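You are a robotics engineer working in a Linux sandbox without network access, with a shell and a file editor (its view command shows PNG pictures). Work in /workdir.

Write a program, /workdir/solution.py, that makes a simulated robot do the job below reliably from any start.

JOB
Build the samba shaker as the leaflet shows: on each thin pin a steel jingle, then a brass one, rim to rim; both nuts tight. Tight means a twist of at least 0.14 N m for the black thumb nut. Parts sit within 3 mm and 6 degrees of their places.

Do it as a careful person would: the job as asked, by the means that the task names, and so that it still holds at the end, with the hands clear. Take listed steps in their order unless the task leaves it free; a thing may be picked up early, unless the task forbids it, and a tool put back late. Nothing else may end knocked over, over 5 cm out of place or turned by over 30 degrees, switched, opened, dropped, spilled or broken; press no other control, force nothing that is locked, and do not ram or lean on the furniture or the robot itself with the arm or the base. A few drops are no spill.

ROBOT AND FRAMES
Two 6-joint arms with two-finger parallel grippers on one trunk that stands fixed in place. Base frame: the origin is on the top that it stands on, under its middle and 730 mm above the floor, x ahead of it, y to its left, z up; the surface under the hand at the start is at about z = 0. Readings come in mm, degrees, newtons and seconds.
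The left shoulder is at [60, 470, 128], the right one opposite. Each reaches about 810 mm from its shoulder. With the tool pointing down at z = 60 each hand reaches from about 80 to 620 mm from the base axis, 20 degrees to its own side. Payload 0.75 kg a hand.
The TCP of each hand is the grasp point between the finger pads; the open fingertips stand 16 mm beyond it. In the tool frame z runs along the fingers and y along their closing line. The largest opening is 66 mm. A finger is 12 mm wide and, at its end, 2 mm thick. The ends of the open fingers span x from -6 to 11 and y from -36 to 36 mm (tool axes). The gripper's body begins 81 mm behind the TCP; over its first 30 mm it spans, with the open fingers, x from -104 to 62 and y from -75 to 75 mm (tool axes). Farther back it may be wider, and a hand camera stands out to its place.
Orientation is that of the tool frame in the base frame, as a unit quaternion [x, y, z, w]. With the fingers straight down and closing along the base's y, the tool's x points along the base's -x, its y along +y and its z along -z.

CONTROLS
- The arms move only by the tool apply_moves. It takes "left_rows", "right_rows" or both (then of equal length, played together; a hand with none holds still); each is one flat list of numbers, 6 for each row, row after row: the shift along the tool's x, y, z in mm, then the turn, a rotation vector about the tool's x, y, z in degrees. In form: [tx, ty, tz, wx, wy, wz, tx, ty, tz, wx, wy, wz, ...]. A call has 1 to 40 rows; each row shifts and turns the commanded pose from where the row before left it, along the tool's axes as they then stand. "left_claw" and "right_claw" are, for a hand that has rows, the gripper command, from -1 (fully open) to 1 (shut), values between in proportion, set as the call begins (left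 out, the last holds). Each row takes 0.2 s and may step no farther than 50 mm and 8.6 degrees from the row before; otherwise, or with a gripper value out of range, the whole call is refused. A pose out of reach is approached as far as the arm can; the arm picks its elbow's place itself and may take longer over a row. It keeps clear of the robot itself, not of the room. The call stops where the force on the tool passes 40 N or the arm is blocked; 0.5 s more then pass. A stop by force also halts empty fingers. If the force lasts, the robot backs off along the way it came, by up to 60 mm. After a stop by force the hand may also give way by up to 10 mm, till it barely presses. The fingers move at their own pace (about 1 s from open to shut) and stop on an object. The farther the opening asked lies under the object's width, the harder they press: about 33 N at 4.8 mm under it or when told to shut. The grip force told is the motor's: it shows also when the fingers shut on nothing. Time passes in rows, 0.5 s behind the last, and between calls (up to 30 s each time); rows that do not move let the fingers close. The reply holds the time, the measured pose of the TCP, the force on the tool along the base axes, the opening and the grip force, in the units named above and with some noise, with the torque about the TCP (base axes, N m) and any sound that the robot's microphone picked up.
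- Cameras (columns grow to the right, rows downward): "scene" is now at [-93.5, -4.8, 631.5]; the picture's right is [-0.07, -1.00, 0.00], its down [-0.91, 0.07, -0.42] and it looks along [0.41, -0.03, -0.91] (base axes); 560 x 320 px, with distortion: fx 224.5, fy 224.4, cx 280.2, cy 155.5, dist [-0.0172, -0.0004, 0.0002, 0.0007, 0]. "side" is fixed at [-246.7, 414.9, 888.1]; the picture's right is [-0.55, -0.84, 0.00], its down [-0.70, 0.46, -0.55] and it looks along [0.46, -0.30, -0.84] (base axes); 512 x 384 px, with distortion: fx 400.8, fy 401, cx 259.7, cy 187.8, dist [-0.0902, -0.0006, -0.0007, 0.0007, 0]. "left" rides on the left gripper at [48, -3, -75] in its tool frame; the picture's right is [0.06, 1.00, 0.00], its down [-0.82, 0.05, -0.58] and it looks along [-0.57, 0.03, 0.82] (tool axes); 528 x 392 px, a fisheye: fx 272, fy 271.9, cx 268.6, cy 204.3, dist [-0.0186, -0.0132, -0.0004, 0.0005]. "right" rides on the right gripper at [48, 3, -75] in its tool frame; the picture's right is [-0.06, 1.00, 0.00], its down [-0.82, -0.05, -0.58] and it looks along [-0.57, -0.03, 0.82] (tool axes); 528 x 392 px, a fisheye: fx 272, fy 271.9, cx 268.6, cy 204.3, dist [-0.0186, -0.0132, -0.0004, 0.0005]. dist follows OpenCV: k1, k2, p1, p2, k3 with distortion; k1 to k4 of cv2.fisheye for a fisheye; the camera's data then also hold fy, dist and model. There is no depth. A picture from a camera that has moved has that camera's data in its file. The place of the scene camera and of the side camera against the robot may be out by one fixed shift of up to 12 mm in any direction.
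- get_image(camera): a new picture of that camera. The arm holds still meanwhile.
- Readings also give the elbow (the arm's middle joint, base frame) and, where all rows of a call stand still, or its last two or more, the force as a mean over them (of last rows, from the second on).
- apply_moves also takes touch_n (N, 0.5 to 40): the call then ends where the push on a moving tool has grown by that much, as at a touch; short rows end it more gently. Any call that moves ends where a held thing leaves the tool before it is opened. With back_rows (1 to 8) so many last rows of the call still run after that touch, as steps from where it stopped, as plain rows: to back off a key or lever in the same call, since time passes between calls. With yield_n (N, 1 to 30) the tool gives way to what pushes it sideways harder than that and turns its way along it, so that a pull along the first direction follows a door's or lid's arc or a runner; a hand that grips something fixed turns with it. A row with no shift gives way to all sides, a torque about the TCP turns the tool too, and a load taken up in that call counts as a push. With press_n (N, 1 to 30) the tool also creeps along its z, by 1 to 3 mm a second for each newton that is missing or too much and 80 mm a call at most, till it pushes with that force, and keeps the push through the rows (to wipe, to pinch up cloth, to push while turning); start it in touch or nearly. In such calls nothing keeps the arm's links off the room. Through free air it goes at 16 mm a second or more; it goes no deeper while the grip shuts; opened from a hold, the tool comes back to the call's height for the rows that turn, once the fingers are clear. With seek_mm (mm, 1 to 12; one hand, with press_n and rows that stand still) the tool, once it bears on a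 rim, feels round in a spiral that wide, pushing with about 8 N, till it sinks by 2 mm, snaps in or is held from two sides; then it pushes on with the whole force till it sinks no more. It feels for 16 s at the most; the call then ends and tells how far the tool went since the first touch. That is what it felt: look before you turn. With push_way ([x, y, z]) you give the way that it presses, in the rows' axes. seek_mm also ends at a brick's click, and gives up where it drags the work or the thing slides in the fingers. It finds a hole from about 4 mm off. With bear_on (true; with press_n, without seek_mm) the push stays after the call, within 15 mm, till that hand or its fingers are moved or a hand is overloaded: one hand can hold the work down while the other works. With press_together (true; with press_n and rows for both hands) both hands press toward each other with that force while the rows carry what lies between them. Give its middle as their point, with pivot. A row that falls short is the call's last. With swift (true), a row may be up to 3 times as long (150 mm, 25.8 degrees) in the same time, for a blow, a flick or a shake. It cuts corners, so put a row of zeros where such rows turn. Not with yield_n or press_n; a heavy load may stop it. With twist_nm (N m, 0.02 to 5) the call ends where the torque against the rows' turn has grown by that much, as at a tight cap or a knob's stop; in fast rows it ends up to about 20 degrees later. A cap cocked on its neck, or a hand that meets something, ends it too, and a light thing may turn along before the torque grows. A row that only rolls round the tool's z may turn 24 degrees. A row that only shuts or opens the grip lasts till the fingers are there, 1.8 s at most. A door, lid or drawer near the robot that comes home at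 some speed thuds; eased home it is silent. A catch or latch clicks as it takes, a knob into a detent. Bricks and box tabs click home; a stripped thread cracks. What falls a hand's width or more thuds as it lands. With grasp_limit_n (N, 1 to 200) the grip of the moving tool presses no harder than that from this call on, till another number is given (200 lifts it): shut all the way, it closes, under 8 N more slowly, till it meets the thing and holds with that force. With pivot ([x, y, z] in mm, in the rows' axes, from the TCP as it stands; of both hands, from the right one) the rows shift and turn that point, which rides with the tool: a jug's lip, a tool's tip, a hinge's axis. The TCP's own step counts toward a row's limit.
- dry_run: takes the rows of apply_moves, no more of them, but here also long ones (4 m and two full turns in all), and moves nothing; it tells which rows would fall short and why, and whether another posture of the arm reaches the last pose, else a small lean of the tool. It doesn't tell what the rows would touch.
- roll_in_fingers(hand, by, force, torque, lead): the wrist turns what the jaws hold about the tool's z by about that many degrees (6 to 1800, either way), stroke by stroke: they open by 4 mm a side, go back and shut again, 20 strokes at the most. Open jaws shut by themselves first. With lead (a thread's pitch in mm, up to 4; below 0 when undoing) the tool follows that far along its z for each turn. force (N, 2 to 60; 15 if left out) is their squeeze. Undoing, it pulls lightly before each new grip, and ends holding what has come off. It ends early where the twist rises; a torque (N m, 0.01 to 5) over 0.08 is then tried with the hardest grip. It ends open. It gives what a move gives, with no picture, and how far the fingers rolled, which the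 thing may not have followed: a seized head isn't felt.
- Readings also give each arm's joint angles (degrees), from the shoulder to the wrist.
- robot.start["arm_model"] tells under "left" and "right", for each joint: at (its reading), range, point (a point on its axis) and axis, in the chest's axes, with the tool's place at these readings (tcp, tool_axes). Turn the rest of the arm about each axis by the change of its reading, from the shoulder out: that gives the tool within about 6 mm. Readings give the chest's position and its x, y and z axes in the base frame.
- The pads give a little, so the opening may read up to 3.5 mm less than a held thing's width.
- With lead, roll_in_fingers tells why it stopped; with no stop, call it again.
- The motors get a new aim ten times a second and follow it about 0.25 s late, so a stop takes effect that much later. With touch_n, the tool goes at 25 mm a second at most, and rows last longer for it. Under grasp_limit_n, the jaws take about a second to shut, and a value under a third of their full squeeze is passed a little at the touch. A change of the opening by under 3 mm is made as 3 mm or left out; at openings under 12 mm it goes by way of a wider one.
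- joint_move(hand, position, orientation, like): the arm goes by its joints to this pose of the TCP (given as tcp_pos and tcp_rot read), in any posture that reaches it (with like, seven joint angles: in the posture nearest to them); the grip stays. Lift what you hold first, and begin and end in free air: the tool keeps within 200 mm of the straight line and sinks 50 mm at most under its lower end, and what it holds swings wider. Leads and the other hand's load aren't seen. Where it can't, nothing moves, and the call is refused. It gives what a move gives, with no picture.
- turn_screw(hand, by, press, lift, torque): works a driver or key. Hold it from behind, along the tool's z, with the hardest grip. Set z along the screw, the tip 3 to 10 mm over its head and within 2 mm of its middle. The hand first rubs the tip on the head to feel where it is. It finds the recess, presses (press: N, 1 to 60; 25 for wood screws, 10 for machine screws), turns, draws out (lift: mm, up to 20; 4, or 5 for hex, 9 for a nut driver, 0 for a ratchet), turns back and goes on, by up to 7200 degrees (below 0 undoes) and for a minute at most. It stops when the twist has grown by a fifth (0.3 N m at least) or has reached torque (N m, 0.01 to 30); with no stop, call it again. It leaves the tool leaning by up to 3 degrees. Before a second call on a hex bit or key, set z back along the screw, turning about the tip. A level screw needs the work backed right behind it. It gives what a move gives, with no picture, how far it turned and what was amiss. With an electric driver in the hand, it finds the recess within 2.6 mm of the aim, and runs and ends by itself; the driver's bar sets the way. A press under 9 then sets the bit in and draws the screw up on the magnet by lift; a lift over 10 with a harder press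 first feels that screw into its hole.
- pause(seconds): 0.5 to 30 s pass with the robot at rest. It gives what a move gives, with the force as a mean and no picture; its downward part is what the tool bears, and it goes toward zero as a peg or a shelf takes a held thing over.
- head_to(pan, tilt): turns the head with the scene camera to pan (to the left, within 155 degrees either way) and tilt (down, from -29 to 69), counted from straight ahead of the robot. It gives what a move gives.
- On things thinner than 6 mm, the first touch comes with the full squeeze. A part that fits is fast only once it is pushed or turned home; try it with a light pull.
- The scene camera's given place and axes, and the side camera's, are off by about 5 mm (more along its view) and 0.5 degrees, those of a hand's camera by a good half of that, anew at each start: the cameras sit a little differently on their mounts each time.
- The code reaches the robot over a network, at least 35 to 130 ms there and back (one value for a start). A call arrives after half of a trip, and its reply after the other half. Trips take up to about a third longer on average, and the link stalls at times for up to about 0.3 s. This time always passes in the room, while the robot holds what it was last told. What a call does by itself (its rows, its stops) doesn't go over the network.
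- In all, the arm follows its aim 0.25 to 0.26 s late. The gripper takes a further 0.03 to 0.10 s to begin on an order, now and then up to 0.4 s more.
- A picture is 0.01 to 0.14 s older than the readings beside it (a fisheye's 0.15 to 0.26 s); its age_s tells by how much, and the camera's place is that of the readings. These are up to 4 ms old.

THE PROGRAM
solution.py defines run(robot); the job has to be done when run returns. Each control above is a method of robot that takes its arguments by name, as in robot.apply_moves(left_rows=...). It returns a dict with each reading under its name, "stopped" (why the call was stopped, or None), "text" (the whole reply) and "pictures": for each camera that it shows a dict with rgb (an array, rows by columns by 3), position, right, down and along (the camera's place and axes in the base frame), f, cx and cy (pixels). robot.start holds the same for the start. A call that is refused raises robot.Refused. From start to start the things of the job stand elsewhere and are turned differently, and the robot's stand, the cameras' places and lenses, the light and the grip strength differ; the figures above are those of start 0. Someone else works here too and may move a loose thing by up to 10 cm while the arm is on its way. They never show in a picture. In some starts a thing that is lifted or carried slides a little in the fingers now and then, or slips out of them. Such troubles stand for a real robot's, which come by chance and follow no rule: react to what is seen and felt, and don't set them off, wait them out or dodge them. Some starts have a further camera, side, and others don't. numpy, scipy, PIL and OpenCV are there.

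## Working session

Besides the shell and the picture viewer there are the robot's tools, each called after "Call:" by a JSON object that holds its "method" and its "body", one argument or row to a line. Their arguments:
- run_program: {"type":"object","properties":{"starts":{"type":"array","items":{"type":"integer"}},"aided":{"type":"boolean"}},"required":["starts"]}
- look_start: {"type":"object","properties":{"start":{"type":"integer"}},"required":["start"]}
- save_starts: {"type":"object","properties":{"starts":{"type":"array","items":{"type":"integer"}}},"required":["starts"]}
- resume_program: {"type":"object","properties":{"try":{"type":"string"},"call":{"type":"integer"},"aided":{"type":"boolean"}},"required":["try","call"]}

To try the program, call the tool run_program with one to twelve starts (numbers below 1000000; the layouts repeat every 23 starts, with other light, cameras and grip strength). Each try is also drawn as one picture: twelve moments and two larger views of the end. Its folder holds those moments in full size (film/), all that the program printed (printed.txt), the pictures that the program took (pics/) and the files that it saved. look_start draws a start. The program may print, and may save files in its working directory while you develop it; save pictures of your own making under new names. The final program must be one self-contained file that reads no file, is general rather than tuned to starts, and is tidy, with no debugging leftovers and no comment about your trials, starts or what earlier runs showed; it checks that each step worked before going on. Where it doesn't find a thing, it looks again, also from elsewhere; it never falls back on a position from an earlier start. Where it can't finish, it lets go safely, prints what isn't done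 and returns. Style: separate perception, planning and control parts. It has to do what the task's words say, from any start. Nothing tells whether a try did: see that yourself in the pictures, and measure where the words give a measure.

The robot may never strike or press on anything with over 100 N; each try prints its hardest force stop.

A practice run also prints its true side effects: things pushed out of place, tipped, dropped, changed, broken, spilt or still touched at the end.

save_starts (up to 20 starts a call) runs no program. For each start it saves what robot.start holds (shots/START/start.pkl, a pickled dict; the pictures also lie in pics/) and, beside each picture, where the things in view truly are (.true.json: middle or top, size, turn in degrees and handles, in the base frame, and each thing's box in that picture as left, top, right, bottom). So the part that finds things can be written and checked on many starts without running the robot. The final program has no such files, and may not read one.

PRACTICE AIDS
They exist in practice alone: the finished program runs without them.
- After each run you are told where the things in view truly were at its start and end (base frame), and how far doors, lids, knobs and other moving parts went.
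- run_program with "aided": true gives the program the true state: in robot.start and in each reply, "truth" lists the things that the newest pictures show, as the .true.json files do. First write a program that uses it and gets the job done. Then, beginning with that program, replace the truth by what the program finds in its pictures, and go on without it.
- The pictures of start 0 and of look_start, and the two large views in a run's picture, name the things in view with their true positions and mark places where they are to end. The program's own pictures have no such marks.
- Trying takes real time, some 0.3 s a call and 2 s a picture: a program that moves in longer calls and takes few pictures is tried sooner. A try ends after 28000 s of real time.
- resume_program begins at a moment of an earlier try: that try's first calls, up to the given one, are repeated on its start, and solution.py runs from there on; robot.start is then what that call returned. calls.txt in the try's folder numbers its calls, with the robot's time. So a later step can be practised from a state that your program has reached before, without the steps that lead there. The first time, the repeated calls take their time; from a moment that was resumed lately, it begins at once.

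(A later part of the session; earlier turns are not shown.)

```bash
cd /workdir && sed -n 180,460p src/g_bench.py
```

```text
        hold[1, 3] -= place(hold, UP * grip.height)[1]
        arm.set_opening(0)
        if not arm.grips(grip.width):
            part.lose(part.pose)
            raise Mishap(f"the fingers have missed the {part.kind.name}")
        arm.load, arm.hold, arm.first_hold, part.held, part.known = part, hold, hold, True, False
        part.failed_grasps.clear()
        arm.rise()
        self.look(arm)

    def release(self, arm):
        """Lets go of a part, which counts as astray until it has been seen."""
        part, where = arm.load, arm.load_pose
        arm.set_opening(GRIPS[part.kind].width + 8)
        arm.load, arm.askew = None, False
        part.lose(where)
        return part

    def put_down(self, arm, goal):
        """Lowers a held part to where a pose of the tool has it, or until it bears, and lets go."""
        where = goal @ arm.hold
        self.use(arm)
        arm.travel(self.room(), carry_pose(goal, arm.load.kind, arm.hold))
        self.look(arm)
        goal = where @ inverse(arm.hold)
        arm.poise(goal, 26 if arm.askew else 8)
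        arm.dip(goal, arm.hold[:3, 3], 2, patience=2)
        self.release(arm)
        arm.rise()

    def set_down(self, arm):
        goal = plan_set_down(arm, self.room())
        if goal is None:
            raise Mishap(f"there is no room to put the {arm.load.kind.name} down")
        self.put_down(arm, goal)

    def recover(self):
        """After a mishap: lets go of all but a well held part, rises and looks at everything anew."""
        for arm in self.active:
            if arm.load is not None and not arm.grips(GRIPS[arm.load.kind].width):
                self.release(arm)
            if arm.load is None:
                arm.set_opening(min(66, max(arm.opening + 8, 32)))
            arm.rise()
        if self.world.frame.known:
            self.world.estimate.loosen(self.world.frame, (3, 3, 0.02))
        self.overview()

    def withdraw(self):
        """Puts down or lets go of what the hands hold, and parks them."""
        for arm in self.arms:
            if arm.load is not None:
                self.set_down(arm)
        self.recover()


class Mounter:
    """Slips a held part over its pin, by light pecks."""

    AIMS = [(0, 0)] * 3 + [(1.2 * np.cos(a), 1.2 * np.sin(a)) for a in np.radians([0, 180, 60, 240, 120, 300])]
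    PECKS_PER_APPROACH, YAW_TOLERANCE, ENTRY = 3, 0.1, 8.5

    def __init__(self, bench, transfer, seat):
        self.bench, self.transfer, self.seat = bench, transfer, seat
        self.arm, self.world, self.frame = transfer.arm, bench.world, bench.world.frame
        self.touch = seat.pin_top - seat.kind.mouth

    def above(self, height, along=0.0, aside=0.0):
        return held_pose(self.transfer, self.frame.pose @ flat_pose(self.seat.along + along, aside, z=height))

    @property
    def mouth(self):
        return place(self.arm.hold, UP * self.seat.kind.mouth)

    @property
    def gap(self):
        """How far the part is over its seat."""
        return self.arm.load_pose[2, 3] - self.seat.level

    def lookout(self):
        """A pose near the seat from which the whole frame shows."""
        return plan_lookout(self.arm.chain, self.bench.room(), self.above(CLEAR_HEIGHT), self.frame.pose)

    def look_closely(self):
        view = self.bench.look(self.arm)
        if view.found[self.frame] is False and not self.world.shows_frame(view):
            raise Mishap("the frame is not where it was")

    def lower(self, aim):
        """Lowers the part through the top of its pin and, if it gets in, on to just over its seat."""
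        arm, goal = self.arm, self.above(self.touch, *aim)
        arm.settle(goal, self.mouth, yaw=self.YAW_TOLERANCE)
        if arm.dip(goal, self.mouth, self.ENTRY, self.YAW_TOLERANCE) > self.ENTRY and self.gap > 4:
            arm.line(self.above(self.seat.level + 2.5), 6, free=False)

    def peck(self, aim):
        """Tries once to bring the part down to its seat and tells whether it is there."""
        self.arm.poise(self.above(self.touch), 7)
        self.arm.regain_step()
        self.look_closely()
        self.lower(aim)
        self.world.estimate.loosen(self.frame, (0.6, 0.6, 0.004))
        if self.gap < self.seat.near_enough + 2:
            self.bench.look(self.arm)
        return self.gap < self.seat.near_enough

    def mount(self):
        """Returns the part, let go at its seat."""
        arm, bench = self.arm, self.bench
        bench.use(arm)
        for index, aim in enumerate(self.AIMS):
            if index % self.PECKS_PER_APPROACH == 0:
                arm.travel(bench.room(), self.lookout())
                self.bench.check_frame(self.arm)
                arm.travel(bench.room(), self.above(CLEAR_HEIGHT))
            if self.peck(aim):
                return bench.release(arm)
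        arm.askew = True
        raise Mishap(f"the {self.seat} doesn't go on")

    def sits_well(self, part):
        """Looks, from several sides if need be, whether the part sits at its seat."""
        self.arm.rise()
        over = self.arm.tool
        for roll in (0, 0.8, -0.8):
            if roll:
                self.arm.travel(self.bench.room(), shifted(over @ flat_pose(0, 0, roll), UP * 10))
            if self.world.sits_well(self.bench.look(self.arm), part):
                return True
        return False


class RailMounter(Mounter):
    """The rail hides the frame from above and has seven holes to meet, so it is felt into place."""

    PECKS_PER_APPROACH, YAW_TOLERANCE = 1, 0.003

    def lookout(self):
        side = np.sign(place(inverse(self.frame.pose), self.arm.chain.shoulder)[1])
        return self.above(CLEAR_HEIGHT, aside=50 * side)

    def look_closely(self):
        self.bench.look(self.arm)

    def lower(self, aim):
        super().lower(aim)
        before = np.inf
        while 5 < self.gap < before - 3:
            before = self.gap
            self.arm.seek(3)
            self.world.estimate.loosen(self.frame, (4, 4, 0.02))
        if self.gap < 5 and self.arm.in_step:
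            self.arm.dip(self.above(self.seat.level), self.mouth, 5)


class NutDriver:
    """Screws a nut down with one hand while the other holds the frame by its far handle."""

    FIRM, TIGHT = 0.25, 0.18
    LAST_TURN, MOST_TURNS = np.radians(27), 11

    def __init__(self, bench, seat):
        self.bench, self.seat, self.nut = bench, seat, seat.part
        self.world, self.frame = bench.world, bench.world.frame
        self.arm = self.holder = None

    def handle(self, end):
        """The handle at the nut's end of the frame (1) or at the far one (-1)."""
        return self.frame.pose @ flat_pose(end * np.sign(self.seat.along) * HANDLE_MIDDLE, 0)

    def hold_frame(self, arm, end, tilt):
        grip, bench = GRIPS[FRAME], self.bench
        heading = best_grasp(arm.chain, bench.room(), FRAME, self.handle(end), tilt, grip.opening)[1]

        def grasp():
            return grasp_pose(FRAME, self.handle(end), heading, tilt)

        bench.use(arm)
        arm.travel(bench.room(), carry_pose(grasp()), opening=grip.opening)
        bench.check_frame(arm)
        arm.line(shifted(grasp(), UP * 30))
        if bench.look(arm).found[self.frame] is False:
            arm.rise()
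            bench.check_frame(arm)
            arm.line(shifted(grasp(), UP * 30))
        arm.line(shifted(grasp(), UP * 3), 10)
        arm.settle(grasp(), grip.tool_point, 0.8, 2.5)
        arm.set_opening(0)
        if not arm.grips(grip.width):
            raise Mishap("the fingers have missed the handle")
        self.world.estimate.loosen(self.frame, (1, 1, 0.006))

    def let_go(self, arm):
        arm.set_opening(GRIPS[FRAME].opening)
        arm.rise()
        self.world.estimate.loosen(self.frame, (1, 1, 0.006))

    def pull_closer(self):
        """Draws the frame lengthwise toward the arm that is to turn the nut."""
        arm = min(self.bench.arms, key=lambda a: np.linalg.norm(self.handle(1)[:3, 3] - a.chain.shoulder)
                  - np.linalg.norm(self.handle(-1)[:3, 3] - a.chain.shoulder))
        shift = unit((self.handle(1) - self.handle(-1))[:3, 3]) * 40
        self.hold_frame(arm, 1, TILTS[-2])
        arm.line(shifted(arm.tool, shift), 4, free=False)
        self.frame.put(*(self.frame.pose[:3, 3] + shift)[:2], yaw_of(self.frame.pose), sigma=8)
        self.let_go(arm)
        self.bench.overview()

    def grasp(self, heading):
        return grasp_pose(NUT, pose(self.nut.pose[:3, 3]), heading, 0)

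    def reach_nut(self, heading):
        arm, bench = self.arm, self.bench
        bench.active.append(arm)
        arm.travel(bench.room(), plan_lookout(arm.chain, bench.room(), carry_pose(self.grasp(heading)), self.frame.pose),
                   opening=GRIPS[NUT].opening)
        if self.world.inspect(bench.check_frame(arm), self.nut) is None:
            self.nut.lose(self.nut.pose)
            raise Mishap("the nut is not seen on its stud")
        arm.line(self.grasp(heading_of(arm.tool)), 8)

    def snug(self, friction):
        """Turns on by small steps until the nut is firm; returns the twist reached, in N m."""
        twists = [0.0]
        for _ in range(9):
            self.arm.roll(self.LAST_TURN / 9, 0.03)
            twists.append(self.arm.twist - friction)
            if np.mean(twists[-2:]) > self.FIRM:
                break
        return max(np.convolve(twists, (0.5, 0.5)))

    def screw_down(self, first, last):
        """Turns the nut stroke by stroke between two headings and tells whether it got tight."""
        arm, frictions, turned = self.arm, [], 0.0
        natural = (first + last) / 2
        while turned < 2 * np.pi * self.MOST_TURNS:
            arm.roll(natural + wrapped(heading_of(arm.tool) - natural) - first)
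            frictions.append(abs(arm.twist))
            self.world.estimate.loosen(self.frame, (1, 1, 0.004))
            self.bench.look(arm)
            arm.settle(self.grasp(first), GRIPS[NUT].tool_point, 1.2, 1.5, 0.1, 3)
            arm.set_opening(0)
            if not arm.grips(GRIPS[NUT].width):
                raise Mishap("the fingers have missed the nut")
            start, stroke = arm.joints, max(first - last - self.LAST_TURN, 0.5)
            stopped = arm.roll(stroke, 0.17, PITCH * stroke / (2 * np.pi), twist_nm=0.1)
            stroke = (arm.joints - start) @ arm.chain.roll
            turned += max(stroke, 1)
            tight = stopped and self.snug(np.mean(frictions)) > self.TIGHT
            self.nut.level = max(RAIL_TOP, self.nut.level - PITCH * stroke / (2 * np.pi))
            arm.set_opening(GRIPS[NUT].width + 11)
            if tight:
                return True
        return False

    def tighten(self):
        """Tells whether the nut ends tight and down on the rail."""
        roles = plan_roles(self.bench.arms, self.bench.room(), self.nut.pose, self.handle(-1))
        if roles is None:
            self.pull_closer()
            return False
        self.arm, self.holder, tilt = roles
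        self.hold_frame(self.holder, -1, tilt)
        first, last = plan_sweep(self.arm.chain, self.bench.room(self.nut), self.nut.pose)
        self.reach_nut((first + last) / 2)
        tight = self.screw_down(first, last)
        self.nut.level = RAIL_TOP
        self.arm.rise()
        self.let_go(self.holder)
        self.arm.travel(self.bench.room(), plan_lookout(
            self.arm.chain, self.bench.room(), carry_pose(self.grasp((first + last) / 2)), self.frame.pose))
        return self.world.sits_well(self.bench.look(self.arm), self.nut) and tight
```

```bash
cd /workdir && cat src/h_job.py; cat dev/hooks.py; cat dev/audit.py; cat dev/show.sh
```

```text
# ======================================================================================
# THE JOB
# ======================================================================================


class Seat:
    """A part's place on the frame."""

    def __init__(self, frame, kind, along, level):
        self.frame, self.kind, self.along, self.level = frame, kind, along, level
        self.pin_top = STUD_TOP if along in STUDS or kind is RAIL else PIN_TOP
        self.near_enough = {NUT: 1.8, RAIL: 4.5}.get(kind, 6.5)
        self.part, self.tight = None, kind is not NUT

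    def __str__(self):
        return f"{self.kind.name} at {self.along:+.0f} mm along the frame"

    @property
    def pose(self):
        return self.frame.pose @ flat_pose(self.along, 0, z=self.level)

    @property
    def filled(self):
        return self.part is not None and self.part.parent is self.frame

    @property
    def done(self):
        return self.filled and self.tight

    def fits(self, part):
        """Whether a part that was found by itself lies in this seat."""
        shift = (part.pose - self.pose)[:3, 3]
        return np.hypot(*shift[:2]) < 3.5 and -7 < shift[2] < 3 and angle_between(part.pose[:3, 2], UP) < 12

    def take(self, part):
        part.put(self.along, 0, level=self.level, parent=self.frame, sigma=0.6)
        self.part, part.astray = part, False


class Job:
    """The leaflet's steps in their order, each tried again after a mishap."""

    ATTEMPTS = 14

    def __init__(self, robot):
        self.bench = Bench(robot)
        self.world = self.bench.world
        steps = ((STEEL, THIN_PINS, BAR_TOP), (BRASS, THIN_PINS, BAR_TOP + STEEL.height),
                 (SPACER, (0.0,) + STUDS, BAR_TOP), (RAIL, (0.0,), RAIL_TOP - RAIL.height), (NUT, STUDS, THREAD_START))
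        self.seats = [Seat(self.world.frame, kind, x, level) for kind, places, level in steps for x in places]
        self.transfer = None

    def spare(self, kind):
        return [t for t in self.world.things if t.kind is kind and t.parent is not self.world.frame]

    def gather(self, kind):
        """Makes sure that the whereabouts of all stray parts, and of one part of a kind at least, are known."""
        for _ in range(2):
            missing = [t for t in self.world.parts if t.kind is kind and not t.known]
            if not any(t.astray for t in missing) and not self.bench.find(lambda: self.spare(kind)):
                missing[0].lose(self.world.frame.pose)
            for part in self.world.parts:
                if part.astray and not part.known:
                    self.bench.track_down(part)
            if self.spare(kind):
                return
        raise Unfinished(f"no {kind.name} is to be seen")

    def plan(self, seat):
        """The cheapest way to bring a part to a seat, or else a step nearer to it; the nearest stray goes first."""
        spare = sorted(self.spare(seat.kind), key=lambda t: np.linalg.norm((t.pose - seat.pose)[:3, 3]))
        groups = [[t] for t in spare if t.astray] + [[t for t in spare if not t.astray]]
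        for group in filter(None, groups):
            planners = [TransferPlanner(self.bench.arms, self.bench.room(t), t, seat.pose) for t in group]
            for way in (TransferPlanner.mounting, TransferPlanner.relay, TransferPlanner.tipping):
                transfer, part = min(((way(p), p.part) for p in planners), key=lambda entry: entry[0].cost)
                if transfer.cost < np.inf:
                    return transfer, part
        raise Unfinished(f"no {seat.kind.name} can be brought to its place")

    def advance(self, seat):
        """Does the next thing that a seat needs."""
        bench, world = self.bench, self.world
        if not bench.find(lambda: world.frame.known):
            raise Unfinished("the frame is nowhere to be seen")
        if seat.filled:
            seat.tight = NutDriver(bench, seat).tighten()
            return
        carrier = next((arm for arm in bench.arms if arm.load is not None), None)
        if carrier is None:
            self.gather(seat.kind)
            for part in filter(seat.fits, self.spare(seat.kind)):
                seat.take(part)
                return
            self.transfer, part = self.plan(seat)
            bench.pick(self.transfer, part)
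        elif self.transfer is None or (carrier.askew and self.transfer.spot is None):
            bench.set_down(carrier)
            return
        if self.transfer.spot is not None:
            transfer, self.transfer = self.transfer, None
            bench.put_down(transfer.arm, held_pose(transfer, transfer.spot))
            return
        mounter = (RailMounter if seat.kind is RAIL else Mounter)(bench, self.transfer, seat)
        seat.take(mounter.mount())
        if not mounter.sits_well(seat.part):
            seat.part.lose(seat.pose)

    def persist(self, step, done):
        """Repeats a step, with a fresh start after each mishap; tells whether it got done."""
        troubled = False
        for _ in range(self.ATTEMPTS):
            try:
                if troubled:
                    self.bench.recover()
                troubled = False
                step()
                if done():
                    return True
            except Mishap as mishap:
                print(f"Trying again: {mishap}")
                troubled = True
        return False

    def fill(self, seat):
        if not seat.done and not self.persist(lambda: self.advance(seat), lambda: seat.done):
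            raise Unfinished(f"the {seat} could not be fitted")

    def assemble(self):
        for seat in self.seats:
            self.fill(seat)

    def build(self):
        try:
            if not self.persist(self.bench.calibrate, lambda: True):
                raise Unfinished("the hands can't look round")
            self.assemble()
        except Unfinished as trouble:
            print(f"Giving up: {trouble}")
        if not self.persist(self.bench.withdraw, lambda: True):
            print("The hands could not be withdrawn")
        for seat in (s for s in self.seats if not s.done):
            print(f"Not done: the {seat}")


def run(robot):
    Job(robot).build()


# ---- development hooks
import pickle, time, sys, traceback, os
np.set_printoptions(precision=1, suppress=True, linewidth=220)
class Rec:
    def __init__(s, robot): s.r=robot; s.start=robot.start; s.Refused=robot.Refused; s.n=0; s.t=0; s.log=[]
    def __getattr__(s, name):
        if name.startswith('__') or name=='r': raise AttributeError(name)
        def f(**kw):
            s.n+=1
            r=getattr(s.r,name)(**kw); s.t=r.get('t',s.t)
            if r.get('stopped') and 'torque grew' not in r['stopped']: say('  STOPPED',name,r['stopped'][:200])
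            if 'out of reach' in r['text']: say('  REACH',[l[-130:] for l in r['text'].split('\n') if 'out of reach' in l])
            if 'sound' in r['text'].lower() or 'heard' in r['text'].lower(): say('  SOUND',[l for l in r['text'].split('\n') if 'sound' in l.lower() or 'heard' in l.lower()])
            if name in('roll_in_fingers',) or 'seek_mm' in kw: say('   TEXT',[l for l in r['text'].split('\n') if not l.startswith(('left_','right_','chest','head pan','t:'))])
            s.log.append((s.n,name,kw,{k:v for k,v in r.items() if k not in('pictures',)})); return r
        return f
REC=None
LOG=open('log.txt','w')
def say(*a):
    print('[%d]'%(REC.n if REC else 0),*a,file=LOG,flush=True)
    if str(a[0]).startswith(('END','   STOP','   SOUND','!')): print('[%d]'%(REC.n if REC else 0),*a)
def wrap(cls,name,after=None,before=None):
    f0=getattr(cls,name)
    def f(self,*a,**k):
        c=before(self,*a,**k) if before else None
        r=f0(self,*a,**k)
        if after: after(self,r,c,*a,**k)
        return r
    setattr(cls,name,f)
def overlay(view,world,scale=2,extra=()):
    p=view.aim(); im=cv2.resize(np.ascontiguousarray(p.rgb[...,::-1]).astype(np.uint8),None,fx=scale,fy=scale,interpolation=cv2.INTER_CUBIC)
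    items=[(s,t.pose) for t in world.things if t.kind is not LEAFLET for s in t.kind.shapes+t.kind.extras]+[(s,w()) for s,w in view.riders[2:]]+list(extra)
    for s,w in items:
        pts,_=s.edges(w,p.camera,0.02,16)
        for x,y in (p.pixels(pts)+.5)*scale-.5:
            if abs(x)<4000 and abs(y)<4000: cv2.circle(im,(int(x*16),int(y*16)),10,(255,0,255),-1,cv2.LINE_AA,4)
    return im
VIEWS=[]; NOTE=[]; FITS=[]; HOLD=[]
wrap(Fit,'__init__',lambda self,*a,**k:FITS.append(self))
def m_before(self,view,thing,*a): FITS.clear(); return thing.pose.copy()
def m_after(self,r,p0,view,thing,*a):
    f=FITS[-1] if FITS else None
    if r is not None and f is not None and view.joints is not None: NOTE.append('%s%s %.2f %s'%(thing.kind.name[:3],('' if len(FITS)<2 else 'WIDE') if r else '!!!',f.support,(f.pose[:3,3]-p0[:3,3]) if thing.kind is not BOARD else ''))
    if not thing.kind.period and thing.parent is not self.frame and view.joints is not None: say('   measure',NOTE[-1] if r is not None and NOTE else 'unseen'); NOTE.clear()
wrap(World,'measure',m_after,m_before)
def l_after(self,view,c,arm):
    h=''
    if arm.load is not None: f,g=HOLD; h='hold %.2f/%.2f %s tilt %s'%(f.support,g.support,arm.hold[:3,3],np.degrees(np.arcsin(arm.hold[:2,2])))
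    view.n=REC.n; say('   look',arm.side,'z %.0f'%arm.tool[2,3],h,' | '.join(NOTE)); NOTE.clear()
    cv2.imwrite('v%04d.jpg'%REC.n,overlay(view,self.world,1.5),[1,88])
    VIEWS.append(dict(n=REC.n,side=arm.side,camera=view.camera(),mount=arm.eye.mount(),opening=arm.opening,load=arm.load and arm.load.kind.name,hold=arm.hold,things=[(t.kind.name,t.pose) for t in self.world.things]))
def h_after(self,r,c,*a):
    HOLD[:]=FITS[-2:]
    if r[0] is None or r[1]: say('   SLID' if r[1] else '   askew','%.2f %.2f'%tuple(f.support for f in HOLD))
wrap(HandEye,'measure_load',h_after)
wrap(Bench,'look',l_after,lambda *a:NOTE.clear())
def s_after(self,r,n0,goal,point=(0,0,0),*a,**k): say('   settle',r,REC.n-n0,place(self.tool,point)-place(goal,point),'rot',np.degrees(turn_vector(self.tool[:3,:3]@goal[:3,:3].T)))
wrap(Arm,'settle',s_after,lambda *a,**k:REC.n)
def li_after(self,r,c,goal,*a,**k):
    if k.get('free') is False: say('   push',self.tool[:3,3]-goal[:3,3],'F',self.force)
wrap(Arm,'line',li_after)
wrap(Arm,'dip',lambda self,r,c,goal,point,*a,**k:say('   dip',place(self.tool,point)-place(goal,point),'rot',np.degrees(turn_vector(self.tool[:3,:3]@goal[:3,:3].T)),'F',self.force))
wrap(Mounter,'peck',lambda self,r,c,aim:say('   PECK',self.seat.kind.name,r,'gap %.1f'%self.gap))
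wrap(Arm,'set_opening',lambda self,r,c,o,**k:say('   opening',o,'->',self.opening))
wrap(Job,'plan',lambda self,r,c,seat,*a:say('PLAN t=%.0f'%REC.t,seat,'cost %.1f'%r[0].cost,r[0].arm and r[0].arm.side,'tilt %.0f'%np.degrees(r[0].tilt),'from',r[1].pose[:3,3],'head %.0f %.0f'%tuple(np.degrees([r[0].take_heading,r[0].give_heading])),'to',seat.pose[:3,3],'' if r[0].spot is None else 'via %s lean %.0f'%(r[0].spot[:3,3],angle_between(r[0].spot[:3,2],UP))))
wrap(Arm,'roll',lambda self,r,c,a,*b,**k:say('   roll %.0f'%np.degrees(a),r,'at %.0f'%np.degrees(self.joints[5]),'M',self.twist,'F',self.force))
wrap(NutDriver,'snug',lambda self,r,c,f:say('snug %.2f friction %.2f level %.1f'%(r,f,self.nut.level)))
def o_after(self,view,c):
    cv2.imwrite('v%04d.jpg'%REC.n,overlay(view,self.world,2),[1,88]); say('   overview missing',[t.kind.name for t in self.world.everything if not t.known and not t.held])
wrap(Bench,'overview',o_after)
def print(*a,**k):
    import builtins
    if 'file' not in k and not str(a[0]).startswith('['): say('-' if str(a[0]).startswith('Not done') else '!',*[str(x)[:110] for x in a])
    else: builtins.print(*a,**k)
wrap(World,'inspect',lambda self,r,c,view,part:say('   inspect %.2f'%FITS[-1].support,None if r is None else r*[1,1,1,57.3,57.3,57.3]))
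def truth_near(name,c):
    t=[e for e in REC.log if e[1]=='get_image'][-1][3].get('truth')
    if not t: return ''
    t=t['things'] if isinstance(t,dict) else t
    x=[x for x in t if name in x['name']]
    if not x: return 'truth none'
    x=min(x,key=lambda x:np.linalg.norm(x['centre']-c)); return 'truth %s tilt %d yaw %d'%([int(v) for v in x['centre']],x['tilt'],x['yaw'])
IDENT=[]
def i_before(self,views,part,spot,room):
    FITS.clear()
    IDENT.append(dict(n=REC.n,kind=part.kind.name,spot=spot,views=[v.n for v in views],cameras=[v.camera() for v in views],tools=[v.riders[0][1]() for v in views],table=views[0].picture.table,things=[(t.kind.name,t.pose,t.parent is self.frame) for t in self.things]))
def i_after(self,r,c,views,part,spot,room):
    mid=place(part.pose,UP*part.kind.height/2) if r else spot[:3,3]
    fits=sorted(((f.support,f) for f in FITS),key=lambda e:-e[0]); shown=[]
    for m,f in fits:
        if all(angle_between(f.pose[:3,2],g.pose[:3,2])>25 for _,g in shown): shown.append((m,f))
    say('IDENT',part.kind.name,r,mid,'lean %.0f'%angle_between(part.pose[:3,2],UP),'|',' '.join('%.2f@%.0f'%(m,angle_between(f.pose[:3,2],UP)) for m,f in shown[:3]),'|',truth_near(part.kind.name,mid))
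    ims=[]
    for v in views:
        im=overlay(v,self,2); x,y=np.clip((v.picture.pixels(mid)*2).astype(int),130,[1056-130,784-130]); ims.append(im[y-130:y+130,x-130:x+130])
    cv2.imwrite('i%04d.jpg'%REC.n,np.hstack(ims),[1,90])
wrap(World,'identify',i_after,i_before)
import types
_m=types.ModuleType('sol'); sys.modules['sol']=_m
for _k,_v in list(globals().items()):
    if isinstance(_v,type) and _v.__module__==Job.__module__ or isinstance(_v,type) and _v.__module__=='sol': setattr(_m,_k,_v)
for _v in list(vars(_m).values()):
    if isinstance(_v,type): _v.__module__='sol'
KINDS={k:v for k,v in globals().items() if isinstance(v,Kind)}
class Pk(pickle.Pickler):
    def persistent_id(s,o):
        if isinstance(o,Kind): return [k for k,v in KINDS.items() if v is o][0]
        if isinstance(o,Rec): return 'robot'
        if isinstance(o,(Fit,View)): return 'none'
class Un(pickle.Unpickler):
    def persistent_load(s,k): return REC if k=='robot' else None if k=='none' else KINDS[k]
def checkpoint(job):
    with open('ck%d.pkl'%REC.n,'wb') as f: Pk(f).dump((job,REC.n))
wrap(Job,'fill',None,lambda self,seat:seat.done or checkpoint(self))
def run(robot):
    global REC
    REC=Rec(robot); t0=time.time()
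    try:
        if robot.start['t']>0.5:
            job,REC.n=Un(open(open('/workdir/dev/resume.txt').read().strip(),'rb')).load()
            if 'experiment' in globals(): experiment(job)
            else: job.bench.calibrate=lambda:None; job.build()
        else:
            job=Job(REC); job.build()
        checkpoint(job)
    except Exception: traceback.print_exc(file=sys.stdout,limit=-3)
    say('END robot t %.0f real %.0f cpu %.0f'%(REC.t,time.time()-t0,time.process_time()))
    pickle.dump(dict(ident=IDENT,views=VIEWS,log=REC.log,start=robot.start),open('log.pkl','wb'))
"""audit.py runs...: last true tilts, twists, pecks, troubles"""
import sys,pickle,re,collections,numpy as np
for run in sys.argv[1:]:
    txt=open(run+'/log.txt').read(); L=pickle.load(open(run+'/log.pkl','rb'))['log']; bad=[]
    T=[r['truth'] for n,name,kw,r in L if name=='get_image' and r.get('truth')]
    for t in T[-12:]:
        for x in (t['things'] if isinstance(t,dict) else t):
            if any(w in x['name'] for w in('steel','brass','rail','nut')) and x['tilt']>6: bad.append((x['name'][:11],int(x['tilt'])))
    pecks=collections.Counter((m[0][:3],m[1]) for m in re.findall(r'PECK (.*) (True|False)',txt))
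    print(run[5:],'tilted',set(bad) if T else '?','snug',re.findall(r'snug (\S+) friction',txt),'missed pecks',{k[0]:v for k,v in pecks.items() if k[1]=='False'},
          'ident',txt.count('IDENT'),'slid',txt.count('SLID'),'stop',txt.count('STOPPED'),'reach',txt.count('REACH'),'sound',txt.count('SOUND'),'not done',txt.count('Not done'))
show () 
{ 
    awk -v a=$2 -v b=$3 '{n=substr($1,2)+0} n>=a&&n<=b' $1 | sed -E 's/ +/ /g' | cut -c1-${4:-170}
}
```

```bash
cd /workdir && cat src/a_geom.py src/c_things.py
```

```text
import contextlib
import itertools

import cv2
import numpy as np
from scipy.spatial.transform import Rotation

# ======================================================================================
# GEOMETRY: poses are 4 x 4 matrices, lengths are in mm
# ======================================================================================

UP = np.array([0.0, 0.0, 1.0])


def pose(position=(0, 0, 0), rotation=np.eye(3)):
    result = np.eye(4)
    result[:3, :3], result[:3, 3] = rotation, position
    return result


def turn(vector):
    """Rotation matrix of a rotation vector in radians."""
    return cv2.Rodrigues(np.asarray(vector, float))[0]


def turn_vector(rotation):
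    return Rotation.from_matrix(rotation).as_rotvec()


def flat_pose(x, y, yaw=0.0, z=0.0):
    return pose((x, y, z), turn(UP * yaw))


def yaw_of(frame):
    return float(np.arctan2(frame[1, 0], frame[0, 0]))


def inverse(frame):
    return pose(-frame[:3, :3].T @ frame[:3, 3], frame[:3, :3].T)


def place(frame, points):
    """Points given in a frame, expressed in that frame's parent."""
    return np.asarray(points, float) @ frame[:3, :3].T + frame[:3, 3]


def shifted(frame, shift):
    return pose(frame[:3, 3] + shift, frame[:3, :3])


def stepped(frame, step):
    """The frame after a shift and a turn (six numbers) in its own axes."""
    return frame @ pose(step[:3], turn(step[3:]))


def step_between(a, b):
    relative = inverse(a) @ b
    return np.r_[relative[:3, 3], turn_vector(relative[:3, :3])]


def unit(vectors):
    vectors = np.asarray(vectors, float)
    return vectors / (np.linalg.norm(vectors, axis=-1, keepdims=True) + 1e-12)


def wrapped(angle, period=2 * np.pi):
    return (angle + period / 2) % period - period / 2


def angle_between(a, b):
    return float(np.degrees(np.arccos(np.clip(unit(a) @ unit(b), -1, 1))))


def turn_onto(a, b):
    """The least rotation that takes one direction to another."""
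    return turn(unit(np.cross(a, b)) * np.radians(angle_between(a, b)))


def leaning(bearing, lean):
    """The rotation that tips the upright by an angle toward a bearing and leaves its y axis level."""
    return turn(UP * bearing) @ turn((0, lean, 0))


def leeway(attitude, aside, rise, lean, yaw):
    """Covariance of a step in the axes of a body, from sigmas that count level and upright."""
    axes = np.kron(np.eye(2), attitude)
    return axes.T @ np.diag(np.square((aside, aside, rise, lean, lean, yaw))) @ axes


def nearest_rotation(matrix):
    u, _, vt = np.linalg.svd(matrix)
    return u @ vt



# ======================================================================================
# PERCEPTION: what the things look like, and the estimate of where everything is
# ======================================================================================

THIN_PINS = (-95.0, -40.0, 40.0, 95.0)
STUDS = (-135.0, 135.0)
PIN_TOP, STUD_TOP, BAR_TOP, RAIL_TOP, THREAD_START = 50.0, 63.0, 12.0, 52.0, 57.4
HANDLE_MIDDLE, PITCH = 195.0, 1.0
PEGS = [(x, y) for x in (-39.0, 39.0) for y in (-39.0, 39.0)]
FINGERTIP = 16.2


class Kind:
    """A sort of thing: its size, the shapes that it is known by, and others that only take room.

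    It looks the same after a turn by `period`, a pin enters it at the height `mouth`,
    and on level ground it leans by one of the angles in `rests`."""

    def __init__(self, name, size, shapes, extras=(), period=0.0, mouth=0.0, rests=(0,)):
        self.name, self.shape, self.shapes, self.extras = name, shapes[0], shapes, list(extras)
        self.length, self.width, self.height = size
        self.period, self.mouth, self.rests = period, mouth, rests
        self.body = np.vstack([shape.vertices for shape in shapes + self.extras] + [lathe((self.width / 4, 0))])

    def attitudes(self, leans, yaw):
        """Attitudes all round with the given leans in degrees; a long thing's is always flat."""
        if self.period:
            return [turn(UP * yaw)]
        counts = [1 + round(7 * np.sin(np.radians(lean))) for lean in leans]
        return [leaning(bearing, np.radians(lean)) for lean, count in zip(leans, counts)
                for bearing in np.arange(count) * 2 * np.pi / count]


def pin_shape(x, radius, top):
    return Shape(lathe((radius, BAR_TOP), (radius, top)) + (x, 0, 0), "grey")


FRAME = Kind("frame", (310, 36, BAR_TOP),
             [Shape(box(154.8, 18, BAR_TOP, 2), "green")]
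             + [Shape(box(40, 14, 19.8, 3.3) + (x, 0, 0), "black") for x in (-HANDLE_MIDDLE, HANDLE_MIDDLE)],
             [pin_shape(x, 2, PIN_TOP) for x in THIN_PINS] + [pin_shape(0, 3, PIN_TOP)]
             + [pin_shape(x, 3, STUD_TOP) for x in STUDS], period=np.pi)
RAIL = Kind("rail", (310, 36, 10),
            [Shape(box(154.9, 17.8, 10, 0.3), "yellow",
                   [(x, 0, 10, 3.7) for x in (0,) + STUDS] + [(x, 0, 10, 3.1) for x in THIN_PINS])], period=np.pi)
BOARD = Kind("peg board", (136, 136, 10), [Shape(box(68, 68, 10, 1.5), "wood")],
             [Shape(lathe((9, 10), (9, 24.5), (3, 32)) + (x, y, 0), "wood") for x, y in PEGS], period=np.pi / 2)
STEEL = Kind("steel jingle", (46, 46, 7),
             [Dish(lathe((23, 6.9), (23, 7)), lathe((22.2, 2), (22.2, 2.1)), "grey", [(0, 0, 0.5, 3)])], rests=(0, 180))
BRASS = Kind("brass jingle", (46, 46, 7), [Shape(lathe((23, 0), (22, 4), (19, 7)), "yellow", [(0, 0, 6.5, 3)])],
             mouth=6.0, rests=(0, 180))
SPACER = Kind("spacer", (16, 16, 30), [Shape(lathe((8, 0), (8, 30)), "red")], rests=(0, 90))
NUT = Kind("thumb nut", (22, 22, 19),
           [Shape(lathe((10.5, 8.5), (10.9, 19)), "charcoal"), Shape(lathe((6.3, 0), (6.3, 8.5)), "charcoal")],
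           rests=(0, 54, 90, 180))
LEAFLET = Kind("leaflet", (420, 193, 265),
               [Shape([(x, y, z) for x in (-210, 210) for y, z in ((0, 0), (135, 265), (193, 0))], "grey")],
               period=2 * np.pi)
PEG_LEVELS = {STEEL: 24.0, BRASS: 19.0}
ROBOT_FEET = [Shape(lathe((48, 0), (53, 58)), "black")] + [
    Shape(lathe((112, 0), (112, 15)) + (60, y, 0), "black") for y in (-470, 470)]


def finger_shapes(opening, whole):
    """The two fingers in the tool frame: their tips, or the room that they take as a whole."""
    corners = [(-1.07, -0.22, FINGERTIP), (8.93, -0.22, FINGERTIP), (8.93, 1.56, FINGERTIP),
               (-8.81, 1.86, -6), (13.2, 1.86, -6), (13.2, 11.7, -6)]
    if whole:
        corners += [(-28, 7, -62), (24, 7, -62), (24, 45, -50), (-28, 60, -62)]
    corners = np.array(corners) + (0, opening / 2, 0)
    return [Shape(corners * (1, side, 1), "black") for side in (-1, 1)]


class Estimate:
    """Named groups of unknowns with their joint uncertainty (an extended Kalman filter)."""

    def __init__(self):
        self.values, self.covariance = np.zeros(0), np.zeros((0, 0))
        self.slots, self.first_sigmas = {}, {}

    def __getitem__(self, key):
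        return self.values[self.slots[key]]

    def reset(self, key, values, sigmas):
        if key not in self.slots:
            self.slots[key] = np.arange(len(sigmas)) + len(self.values)
            self.values = np.pad(self.values, (0, len(sigmas)))
            self.covariance = np.pad(self.covariance, (0, len(sigmas)))
        slots = self.slots[key]
        self.values[slots] = values
        self.covariance[slots] = self.covariance[:, slots] = 0
        self.first_sigmas[key] = sigmas
        self.loosen(key, sigmas)

    def doubt_all(self):
        """Keeps the values as a first guess but forgets how sure they were."""
        for key, sigmas in self.first_sigmas.items():
            self.reset(key, self[key], sigmas)

    def loosen(self, key, sigmas):
        slots = self.slots[key][:len(sigmas)]
        self.covariance[slots, slots] += np.square(sigmas)

    def fade(self, key, kept, sigmas):
        """Forgets part of what is known about unknowns that wander round zero."""
        slots = self.slots[key]
        self.values[slots] *= kept
        self.covariance[slots] *= kept
        self.covariance[:, slots] *= kept
        self.loosen(key, np.sqrt(1 - kept ** 2) * np.asarray(sigmas))

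    def _slopes(self, predict, keys):
        base, slopes = predict(), np.zeros((6, len(self.values)))
        slots = np.concatenate([self.slots[key] for key in keys])
        for slot in slots[self.covariance[slots, slots] > 0]:
            self.values[slot] += 1e-5
            slopes[:, slot] = step_between(base, predict()) / 1e-5
            self.values[slot] -= 1e-5
        return slopes

    def spread(self, predict, keys):
        """Covariance of a pose that is predicted from the unknowns."""
        slopes = self._slopes(predict, keys)
        return slopes @ self.covariance @ slopes.T

    def fuse(self, predict, keys, seen, information, gradient, floor):
        """Takes in that a predicted pose was measured; floor is the least error of that measure."""
        damping = np.eye(6) - information @ np.linalg.inv(information + np.linalg.inv(floor))
        information, gradient = damping @ information, damping @ gradient
        before = self.values.copy()
        for _ in range(2):
            slopes = self._slopes(predict, keys)
            miss = step_between(seen, predict()) + slopes @ (before - self.values)
            cross = self.covariance @ slopes.T
            gain = cross @ np.linalg.inv(np.eye(6) + information @ slopes @ cross)
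            self.values = before + gain @ (gradient - information @ miss)
        self.covariance = self.covariance - gain @ information @ cross.T
        self.covariance = (self.covariance + self.covariance.T) / 2


class Thing:
    """A thing on the table or on another thing. One that has gone astray may lie anyhow."""

    def __init__(self, estimate, kind):
        self.estimate, self.kind = estimate, kind
        self.parent, self.level, self.attitude = None, 0.0, np.eye(3)
        self.known = self.held = self.astray = False
        self.failed_grasps = []

    def put(self, x, y, yaw=0.0, level=0.0, parent=None, sigma=30.0):
        """Notes that it stands upright at a place."""
        self.parent, self.level, self.attitude, self.known = parent, level, np.eye(3), True
        self.estimate.reset(self, (x, y, yaw, 0, 0, 0), (sigma, sigma, sigma / 160 * bool(self.kind.period), 0, 0, 0))

    def lay(self, where, on_table=False):
        """Notes that it lies in some pose; on the bare table its height and lean are beyond doubt."""
        self.parent, self.level, self.attitude, self.known = None, where[2, 3], where[:3, :3], True
        self.estimate.reset(self, (*where[:2, 3], 0, 0, 0, 0), (2, 2, 0.03, *np.array([1.5, 0.03, 0.03]) * (not on_table)))

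    def lose(self, where):
        """Notes that it has gone astray near some pose."""
        self.lay(where)
        self.known, self.held, self.astray = False, False, True

    @property
    def keys(self):
        return [self] + (self.parent.keys if self.parent else [])

    @property
    def pose(self):
        x, y, yaw, rise, *lean = self.estimate[self]
        own = pose((x, y, self.level + rise), turn(UP * yaw) @ self.attitude @ turn((*lean, 0)))
        return self.parent.pose @ own if self.parent else own

    @property
    def floor(self):
        """How low fingers may go beside it: to what it lies on, or to the table if it sits on a peg."""
        return 0.0 if self.parent else max(0.0, place(self.pose, self.kind.body)[:, 2].min() - 0.5)

    @property
    def top(self):
        return place(self.pose, self.kind.shape.vertices)[:, 2].max()


class Chain:
    """The kinematics of one arm, as its readings have them and as they truly are."""

    JOINTS = [0, 1, 3, 4, 5, 6]
    WRIST, LEAST_BEND = 200.0, 0.15
    DRIFT = np.r_[0.45, 0.45, 0.45, np.radians([0.1, 0.1, 0.1])]

    def __init__(self, estimate, start, side):
        model, chest = start["arm_model"][side], np.array(start["chest position"]) * UP
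        self.estimate = estimate
        self.rest, self.limits = (np.radians(model[name])[self.JOINTS] for name in ("at", "range"))
        self.limits[4, 0] = self.LEAST_BEND
        self.points = np.array(model["point"])[self.JOINTS] + chest
        self.axes = unit(np.array(model["axis"])[self.JOINTS])
        self.tool = pose(model["tcp"] + chest, nearest_rotation(np.array(model["tool_axes"]).T))
        self.shoulder, self.roll = self.points[1], np.eye(6)[5] * np.sign(self.axes[5] @ self.tool[:3, 2])
        self.keys = [(side, name) for name in ("offsets", "sag", "stand", "drift")]
        sigmas = (np.radians([0.6, 1.5, 1.5, 2.2, 2.2, 4]), np.radians([0.7, 0.7, 0.7, 0.7]),
                  np.r_[3, 3, 3, np.radians([0.5, 0.5, 0])], self.DRIFT)
        for key, sigma in zip(self.keys, sigmas):
            estimate.reset(key, 0, sigma)
        self._seen_at, self._loads = self.rest, (None, None)

    def forward(self, joints):
        frame = np.eye(4)
        for axis, point, angle in zip(self.axes, self.points, joints - self.rest):
            rotation = turn(axis * angle)
            frame = frame @ pose(point - rotation @ point, rotation)
        return frame @ self.tool

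    def jacobian(self, joints):
        """The step of the tool, in its own axes, for a turn of each joint."""
        base = self.forward(joints)
        return np.array([step_between(base, self.forward(joints + 1e-5 * e)) for e in np.eye(6)]).T / 1e-5

    def solve(self, goal, joints, forward=None):
        """Joint angles near the given ones that put the tool at a goal."""
        for _ in range(30):
            miss = step_between((forward or self.forward)(joints), goal)
            change = np.linalg.lstsq(self.jacobian(joints), miss, rcond=None)[0]
            joints = joints + change / max(1, abs(change).max() / 0.3)
            if abs(change).max() < 2e-4:
                break
        return joints

    def reconcile(self, tool, joints):
        """The joint angles that agree best with the tool's reading and with their own coarse ones."""
        weights = np.array([20, 20, 20, 900, 900, 900])
        slopes = np.vstack([self.jacobian(joints) * weights[:, None], 1400 * np.eye(6)])
        misses = np.r_[step_between(self.forward(joints), tool) * weights, np.zeros(6)]
        return joints + np.linalg.lstsq(slopes, misses, rcond=None)[0]

    def aim_point(self, joints, point, goal):
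        """Joint angles, with elbow and forearm kept, that put a tool's point at its place in a goal pose."""
        joints, used, weights = joints.copy(), [0, 1, 4, 5], np.array([1, 1, 1, 25, 25, 300])
        for _ in range(2):
            tool, jacobian = self.true_tool(joints), self.jacobian(joints)
            spins = tool[:3, :3] @ jacobian[3:]
            slopes = np.vstack([tool[:3, :3] @ jacobian[:3] + np.cross(spins.T, tool[:3, :3] @ point).T, spins])
            miss = np.r_[place(goal, point) - place(tool, point), turn_vector(goal[:3, :3] @ tool[:3, :3].T)]
            joints[used] += np.linalg.lstsq(slopes[:, used] * weights[:, None], miss * weights, rcond=None)[0]
        return joints

    def posture(self, tool):
        """The joint angles, elbow up, at which the tool truly has a pose."""
        x, y, _ = place(tool, (0, 0, -self.WRIST)) - self.shoulder
        seed = np.array([self.axes[0, 2] * np.arctan2(y, x), 0.2, 1.5, 0, 1.4, 0])
        return wrapped(self.solve(tool, seed, self.true_tool))

    def attains(self, joints, tool, margin=0.0):
        """Whether joint angles truly give a pose and keep a margin from their limits."""
        inside = (joints > self.limits[:, 0] + margin) & (joints < self.limits[:, 1] - margin)
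        return inside.all() and np.linalg.norm(step_between(self.true_tool(joints), tool)) < 1

    def true_tool(self, joints):
        offsets, sag, stand, drift = (self.estimate[key] for key in self.keys)
        bent = joints + offsets + np.r_[0, sag, 0] * self.load(joints)
        foot = pose(self.shoulder * (1, 1, 0))
        return stepped(stepped(foot, stand) @ inverse(foot) @ self.forward(bent), drift)

    def load(self, joints):
        """How heavily the hand's weight bears on each joint."""
        if self._loads[0] is not joints:
            heights = [place(self.forward(joints + 1e-5 * e), (0, 0, -110))[2] for e in np.eye(7, 6)]
            self._loads = joints, (heights[6] - np.array(heights[:6])) / 1e-5 / 500
        return self._loads[1]

    def arrive(self, joints):
        """Notes that the arm is looked at in a new posture, where its small errors differ."""
        way = np.linalg.norm((joints - self._seen_at) * (1, 1, 1, 1, 1, 0.3))
        self.estimate.fade(self.keys[3], np.exp(-0.05 - way / 0.8), self.DRIFT)
        self._seen_at = joints
```

```bash
cd /workdir && . dev/show.sh; python3 dev/audit.py runs/025_*; grep -n "PLAN\|PECK thumb\|snug" runs/025_start22/log.txt | tail -30 | cut -c1-160
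```

```text
025_start13 tilted set() snug ['0.27', '0.26'] missed pecks {} ident 0 slid 0 stop 0 reach 0 sound 0 not done 0
025_start14 tilted set() snug ['0.27', '0.27'] missed pecks {'ste': 9, 'thu': 3} ident 1 slid 2 stop 1 reach 0 sound 0 not done 0
025_start15 tilted set() snug ['0.29', '0.30', '0.29'] missed pecks {'thu': 3} ident 2 slid 1 stop 0 reach 0 sound 0 not done 0
025_start16 tilted set() snug ['0.24', '0.17', '0.21'] missed pecks {'thu': 1} ident 0 slid 0 stop 0 reach 0 sound 0 not done 0
025_start17 tilted set() snug ['0.23', '0.24'] missed pecks {'thu': 5} ident 0 slid 1 stop 1 reach 0 sound 0 not done 0
025_start18 tilted set() snug ['0.28', '0.27', '0.29', '0.27'] missed pecks {'thu': 9} ident 2 slid 1 stop 0 reach 0 sound 0 not done 0
025_start19 tilted set() snug ['0.27', '0.26'] missed pecks {} ident 0 slid 0 stop 0 reach 0 sound 0 not done 0
025_start20 tilted set() snug ['0.27', '0.30', '0.40', '0.34', '0.31', '0.35', '0.36'] missed pecks {'ste': 2, 'thu': 2} ident 2 slid 0 stop 1 reach 0 sound 0 not done 0
025_start21 tilted set() snug ['0.30', '0.27', '0.30'] missed pecks {'ste': 3, 'spa': 1} ident 2 slid 0 stop 0 reach 0 sound 0 not done 0
025_start22 tilted set() snug ['0.27', '0.26'] missed pecks {'thu': 10} ident 3 slid 0 stop 1 reach 0 sound 0 not done 0
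28:[74] PLAN t=164 steel jingle at -95 mm along the frame cost 2.9 right tilt 0 from [169.5 -51.6   0. ] head 330 0 to [ 313.7 -194.9   12. ] 
46:[112] PLAN t=205 steel jingle at -40 mm along the frame cost 5.5 left tilt 0 from [380.9 163.6  24. ] head 240 195 to [ 313.8 -139.6   12. ] via [170.  25.  
64:[150] PLAN t=286 steel jingle at -40 mm along the frame cost 3.1 right tilt 0 from [171.2  24.2   0. ] head 45 0 to [ 313.9 -140.2   12. ] 
82:[186] PLAN t=338 steel jingle at +40 mm along the frame cost 4.3 left tilt 13 from [458.2 152.6  24. ] head 240 180 to [313.9 -59.8  12. ] 
100:[223] PLAN t=384 steel jingle at +95 mm along the frame cost 3.2 left tilt 0 from [470.1 229.6  24. ] head 255 180 to [313.8  -5.3  12. ] 
118:[256] PLAN t=421 brass jingle at -95 mm along the frame cost 7.1 right tilt 0 from [ 393.2 -413.6   19. ] head 285 315 to [ 312.2 -194.7   19. ] 
136:[293] PLAN t=466 brass jingle at -40 mm along the frame cost 7.3 right tilt 0 from [ 407.5 -337.    19. ] head 300 315 to [ 313.1 -139.7   19. ] 
154:[327] PLAN t=501 brass jingle at +40 mm along the frame cost 7.7 right tilt 0 from [ 468.  -428.7   19. ] head 285 315 to [313.3 -60.   19. ] 
172:[365] PLAN t=540 brass jingle at +95 mm along the frame cost 7.9 right tilt 0 from [ 482.7 -351.8   19. ] head 300 315 to [313.8  -5.   19. ] 
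190:[399] PLAN t=576 spacer at +0 mm along the frame cost 2.3 right tilt 0 from [ 194.4 -277.2    0. ] head 60 345 to [313.3 -99.6  12. ] 
208:[428] PLAN t=607 spacer at -135 mm along the frame cost 2.3 right tilt 0 from [ 216.2 -222.1    0. ] head 60 345 to [ 312.5 -234.5   12. ] 
226:[469] PLAN t=647 spacer at +135 mm along the frame cost 3.0 left tilt 0 from [397.1  61.3   0. ] head 315 195 to [313.4  35.5  12. ] 
244:[503] PLAN t=690 rail at +0 mm along the frame cost 4.1 right tilt 0 from [ 449.7 -124.5    0. ] head 0 0 to [312.9 -99.   42. ] 
261:[540] PLAN t=738 thumb nut at -135 mm along the frame cost 1.8 right tilt 0 from [ 346.5 -516.3    0. ] head 345 315 to [ 314.3 -239.1   57.4] 
274:[568]    PECK thumb nut True gap 0.6
344:[662] snug 0.27 friction 0.05 level 52.0
349:[670] PLAN t=962 thumb nut at +135 mm along the frame cost 2.8 right tilt 7 from [ 194.  -147.7    0. ] head 60 330 to [311.4  32.6  57.4] 
361:[693]    PECK thumb nut False gap 5.5
365:[700]    PECK thumb nut False gap 5.3
369:[707]    PECK thumb nut False gap 7.8
375:[726]    PECK thumb nut False gap 2.1
379:[738]    PECK thumb nut False gap 7.7
383:[751]    PECK thumb nut False gap 7.7
388:[769]    PECK thumb nut False gap 7.7
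393:[780]    PECK thumb nut False gap 2.1
397:[792]    PECK thumb nut False gap 7.7
410:[826] PLAN t=1132 thumb nut at +135 mm along the frame cost 2.7 right tilt 7 from [ 171.2 -172.5    0. ] head 135 330 to [310.3  32.   57.4] 
422:[848]    PECK thumb nut False gap 4.8
427:[860]    PECK thumb nut True gap -0.8
498:[950] snug 0.26 friction 0.04 level 52.0
```

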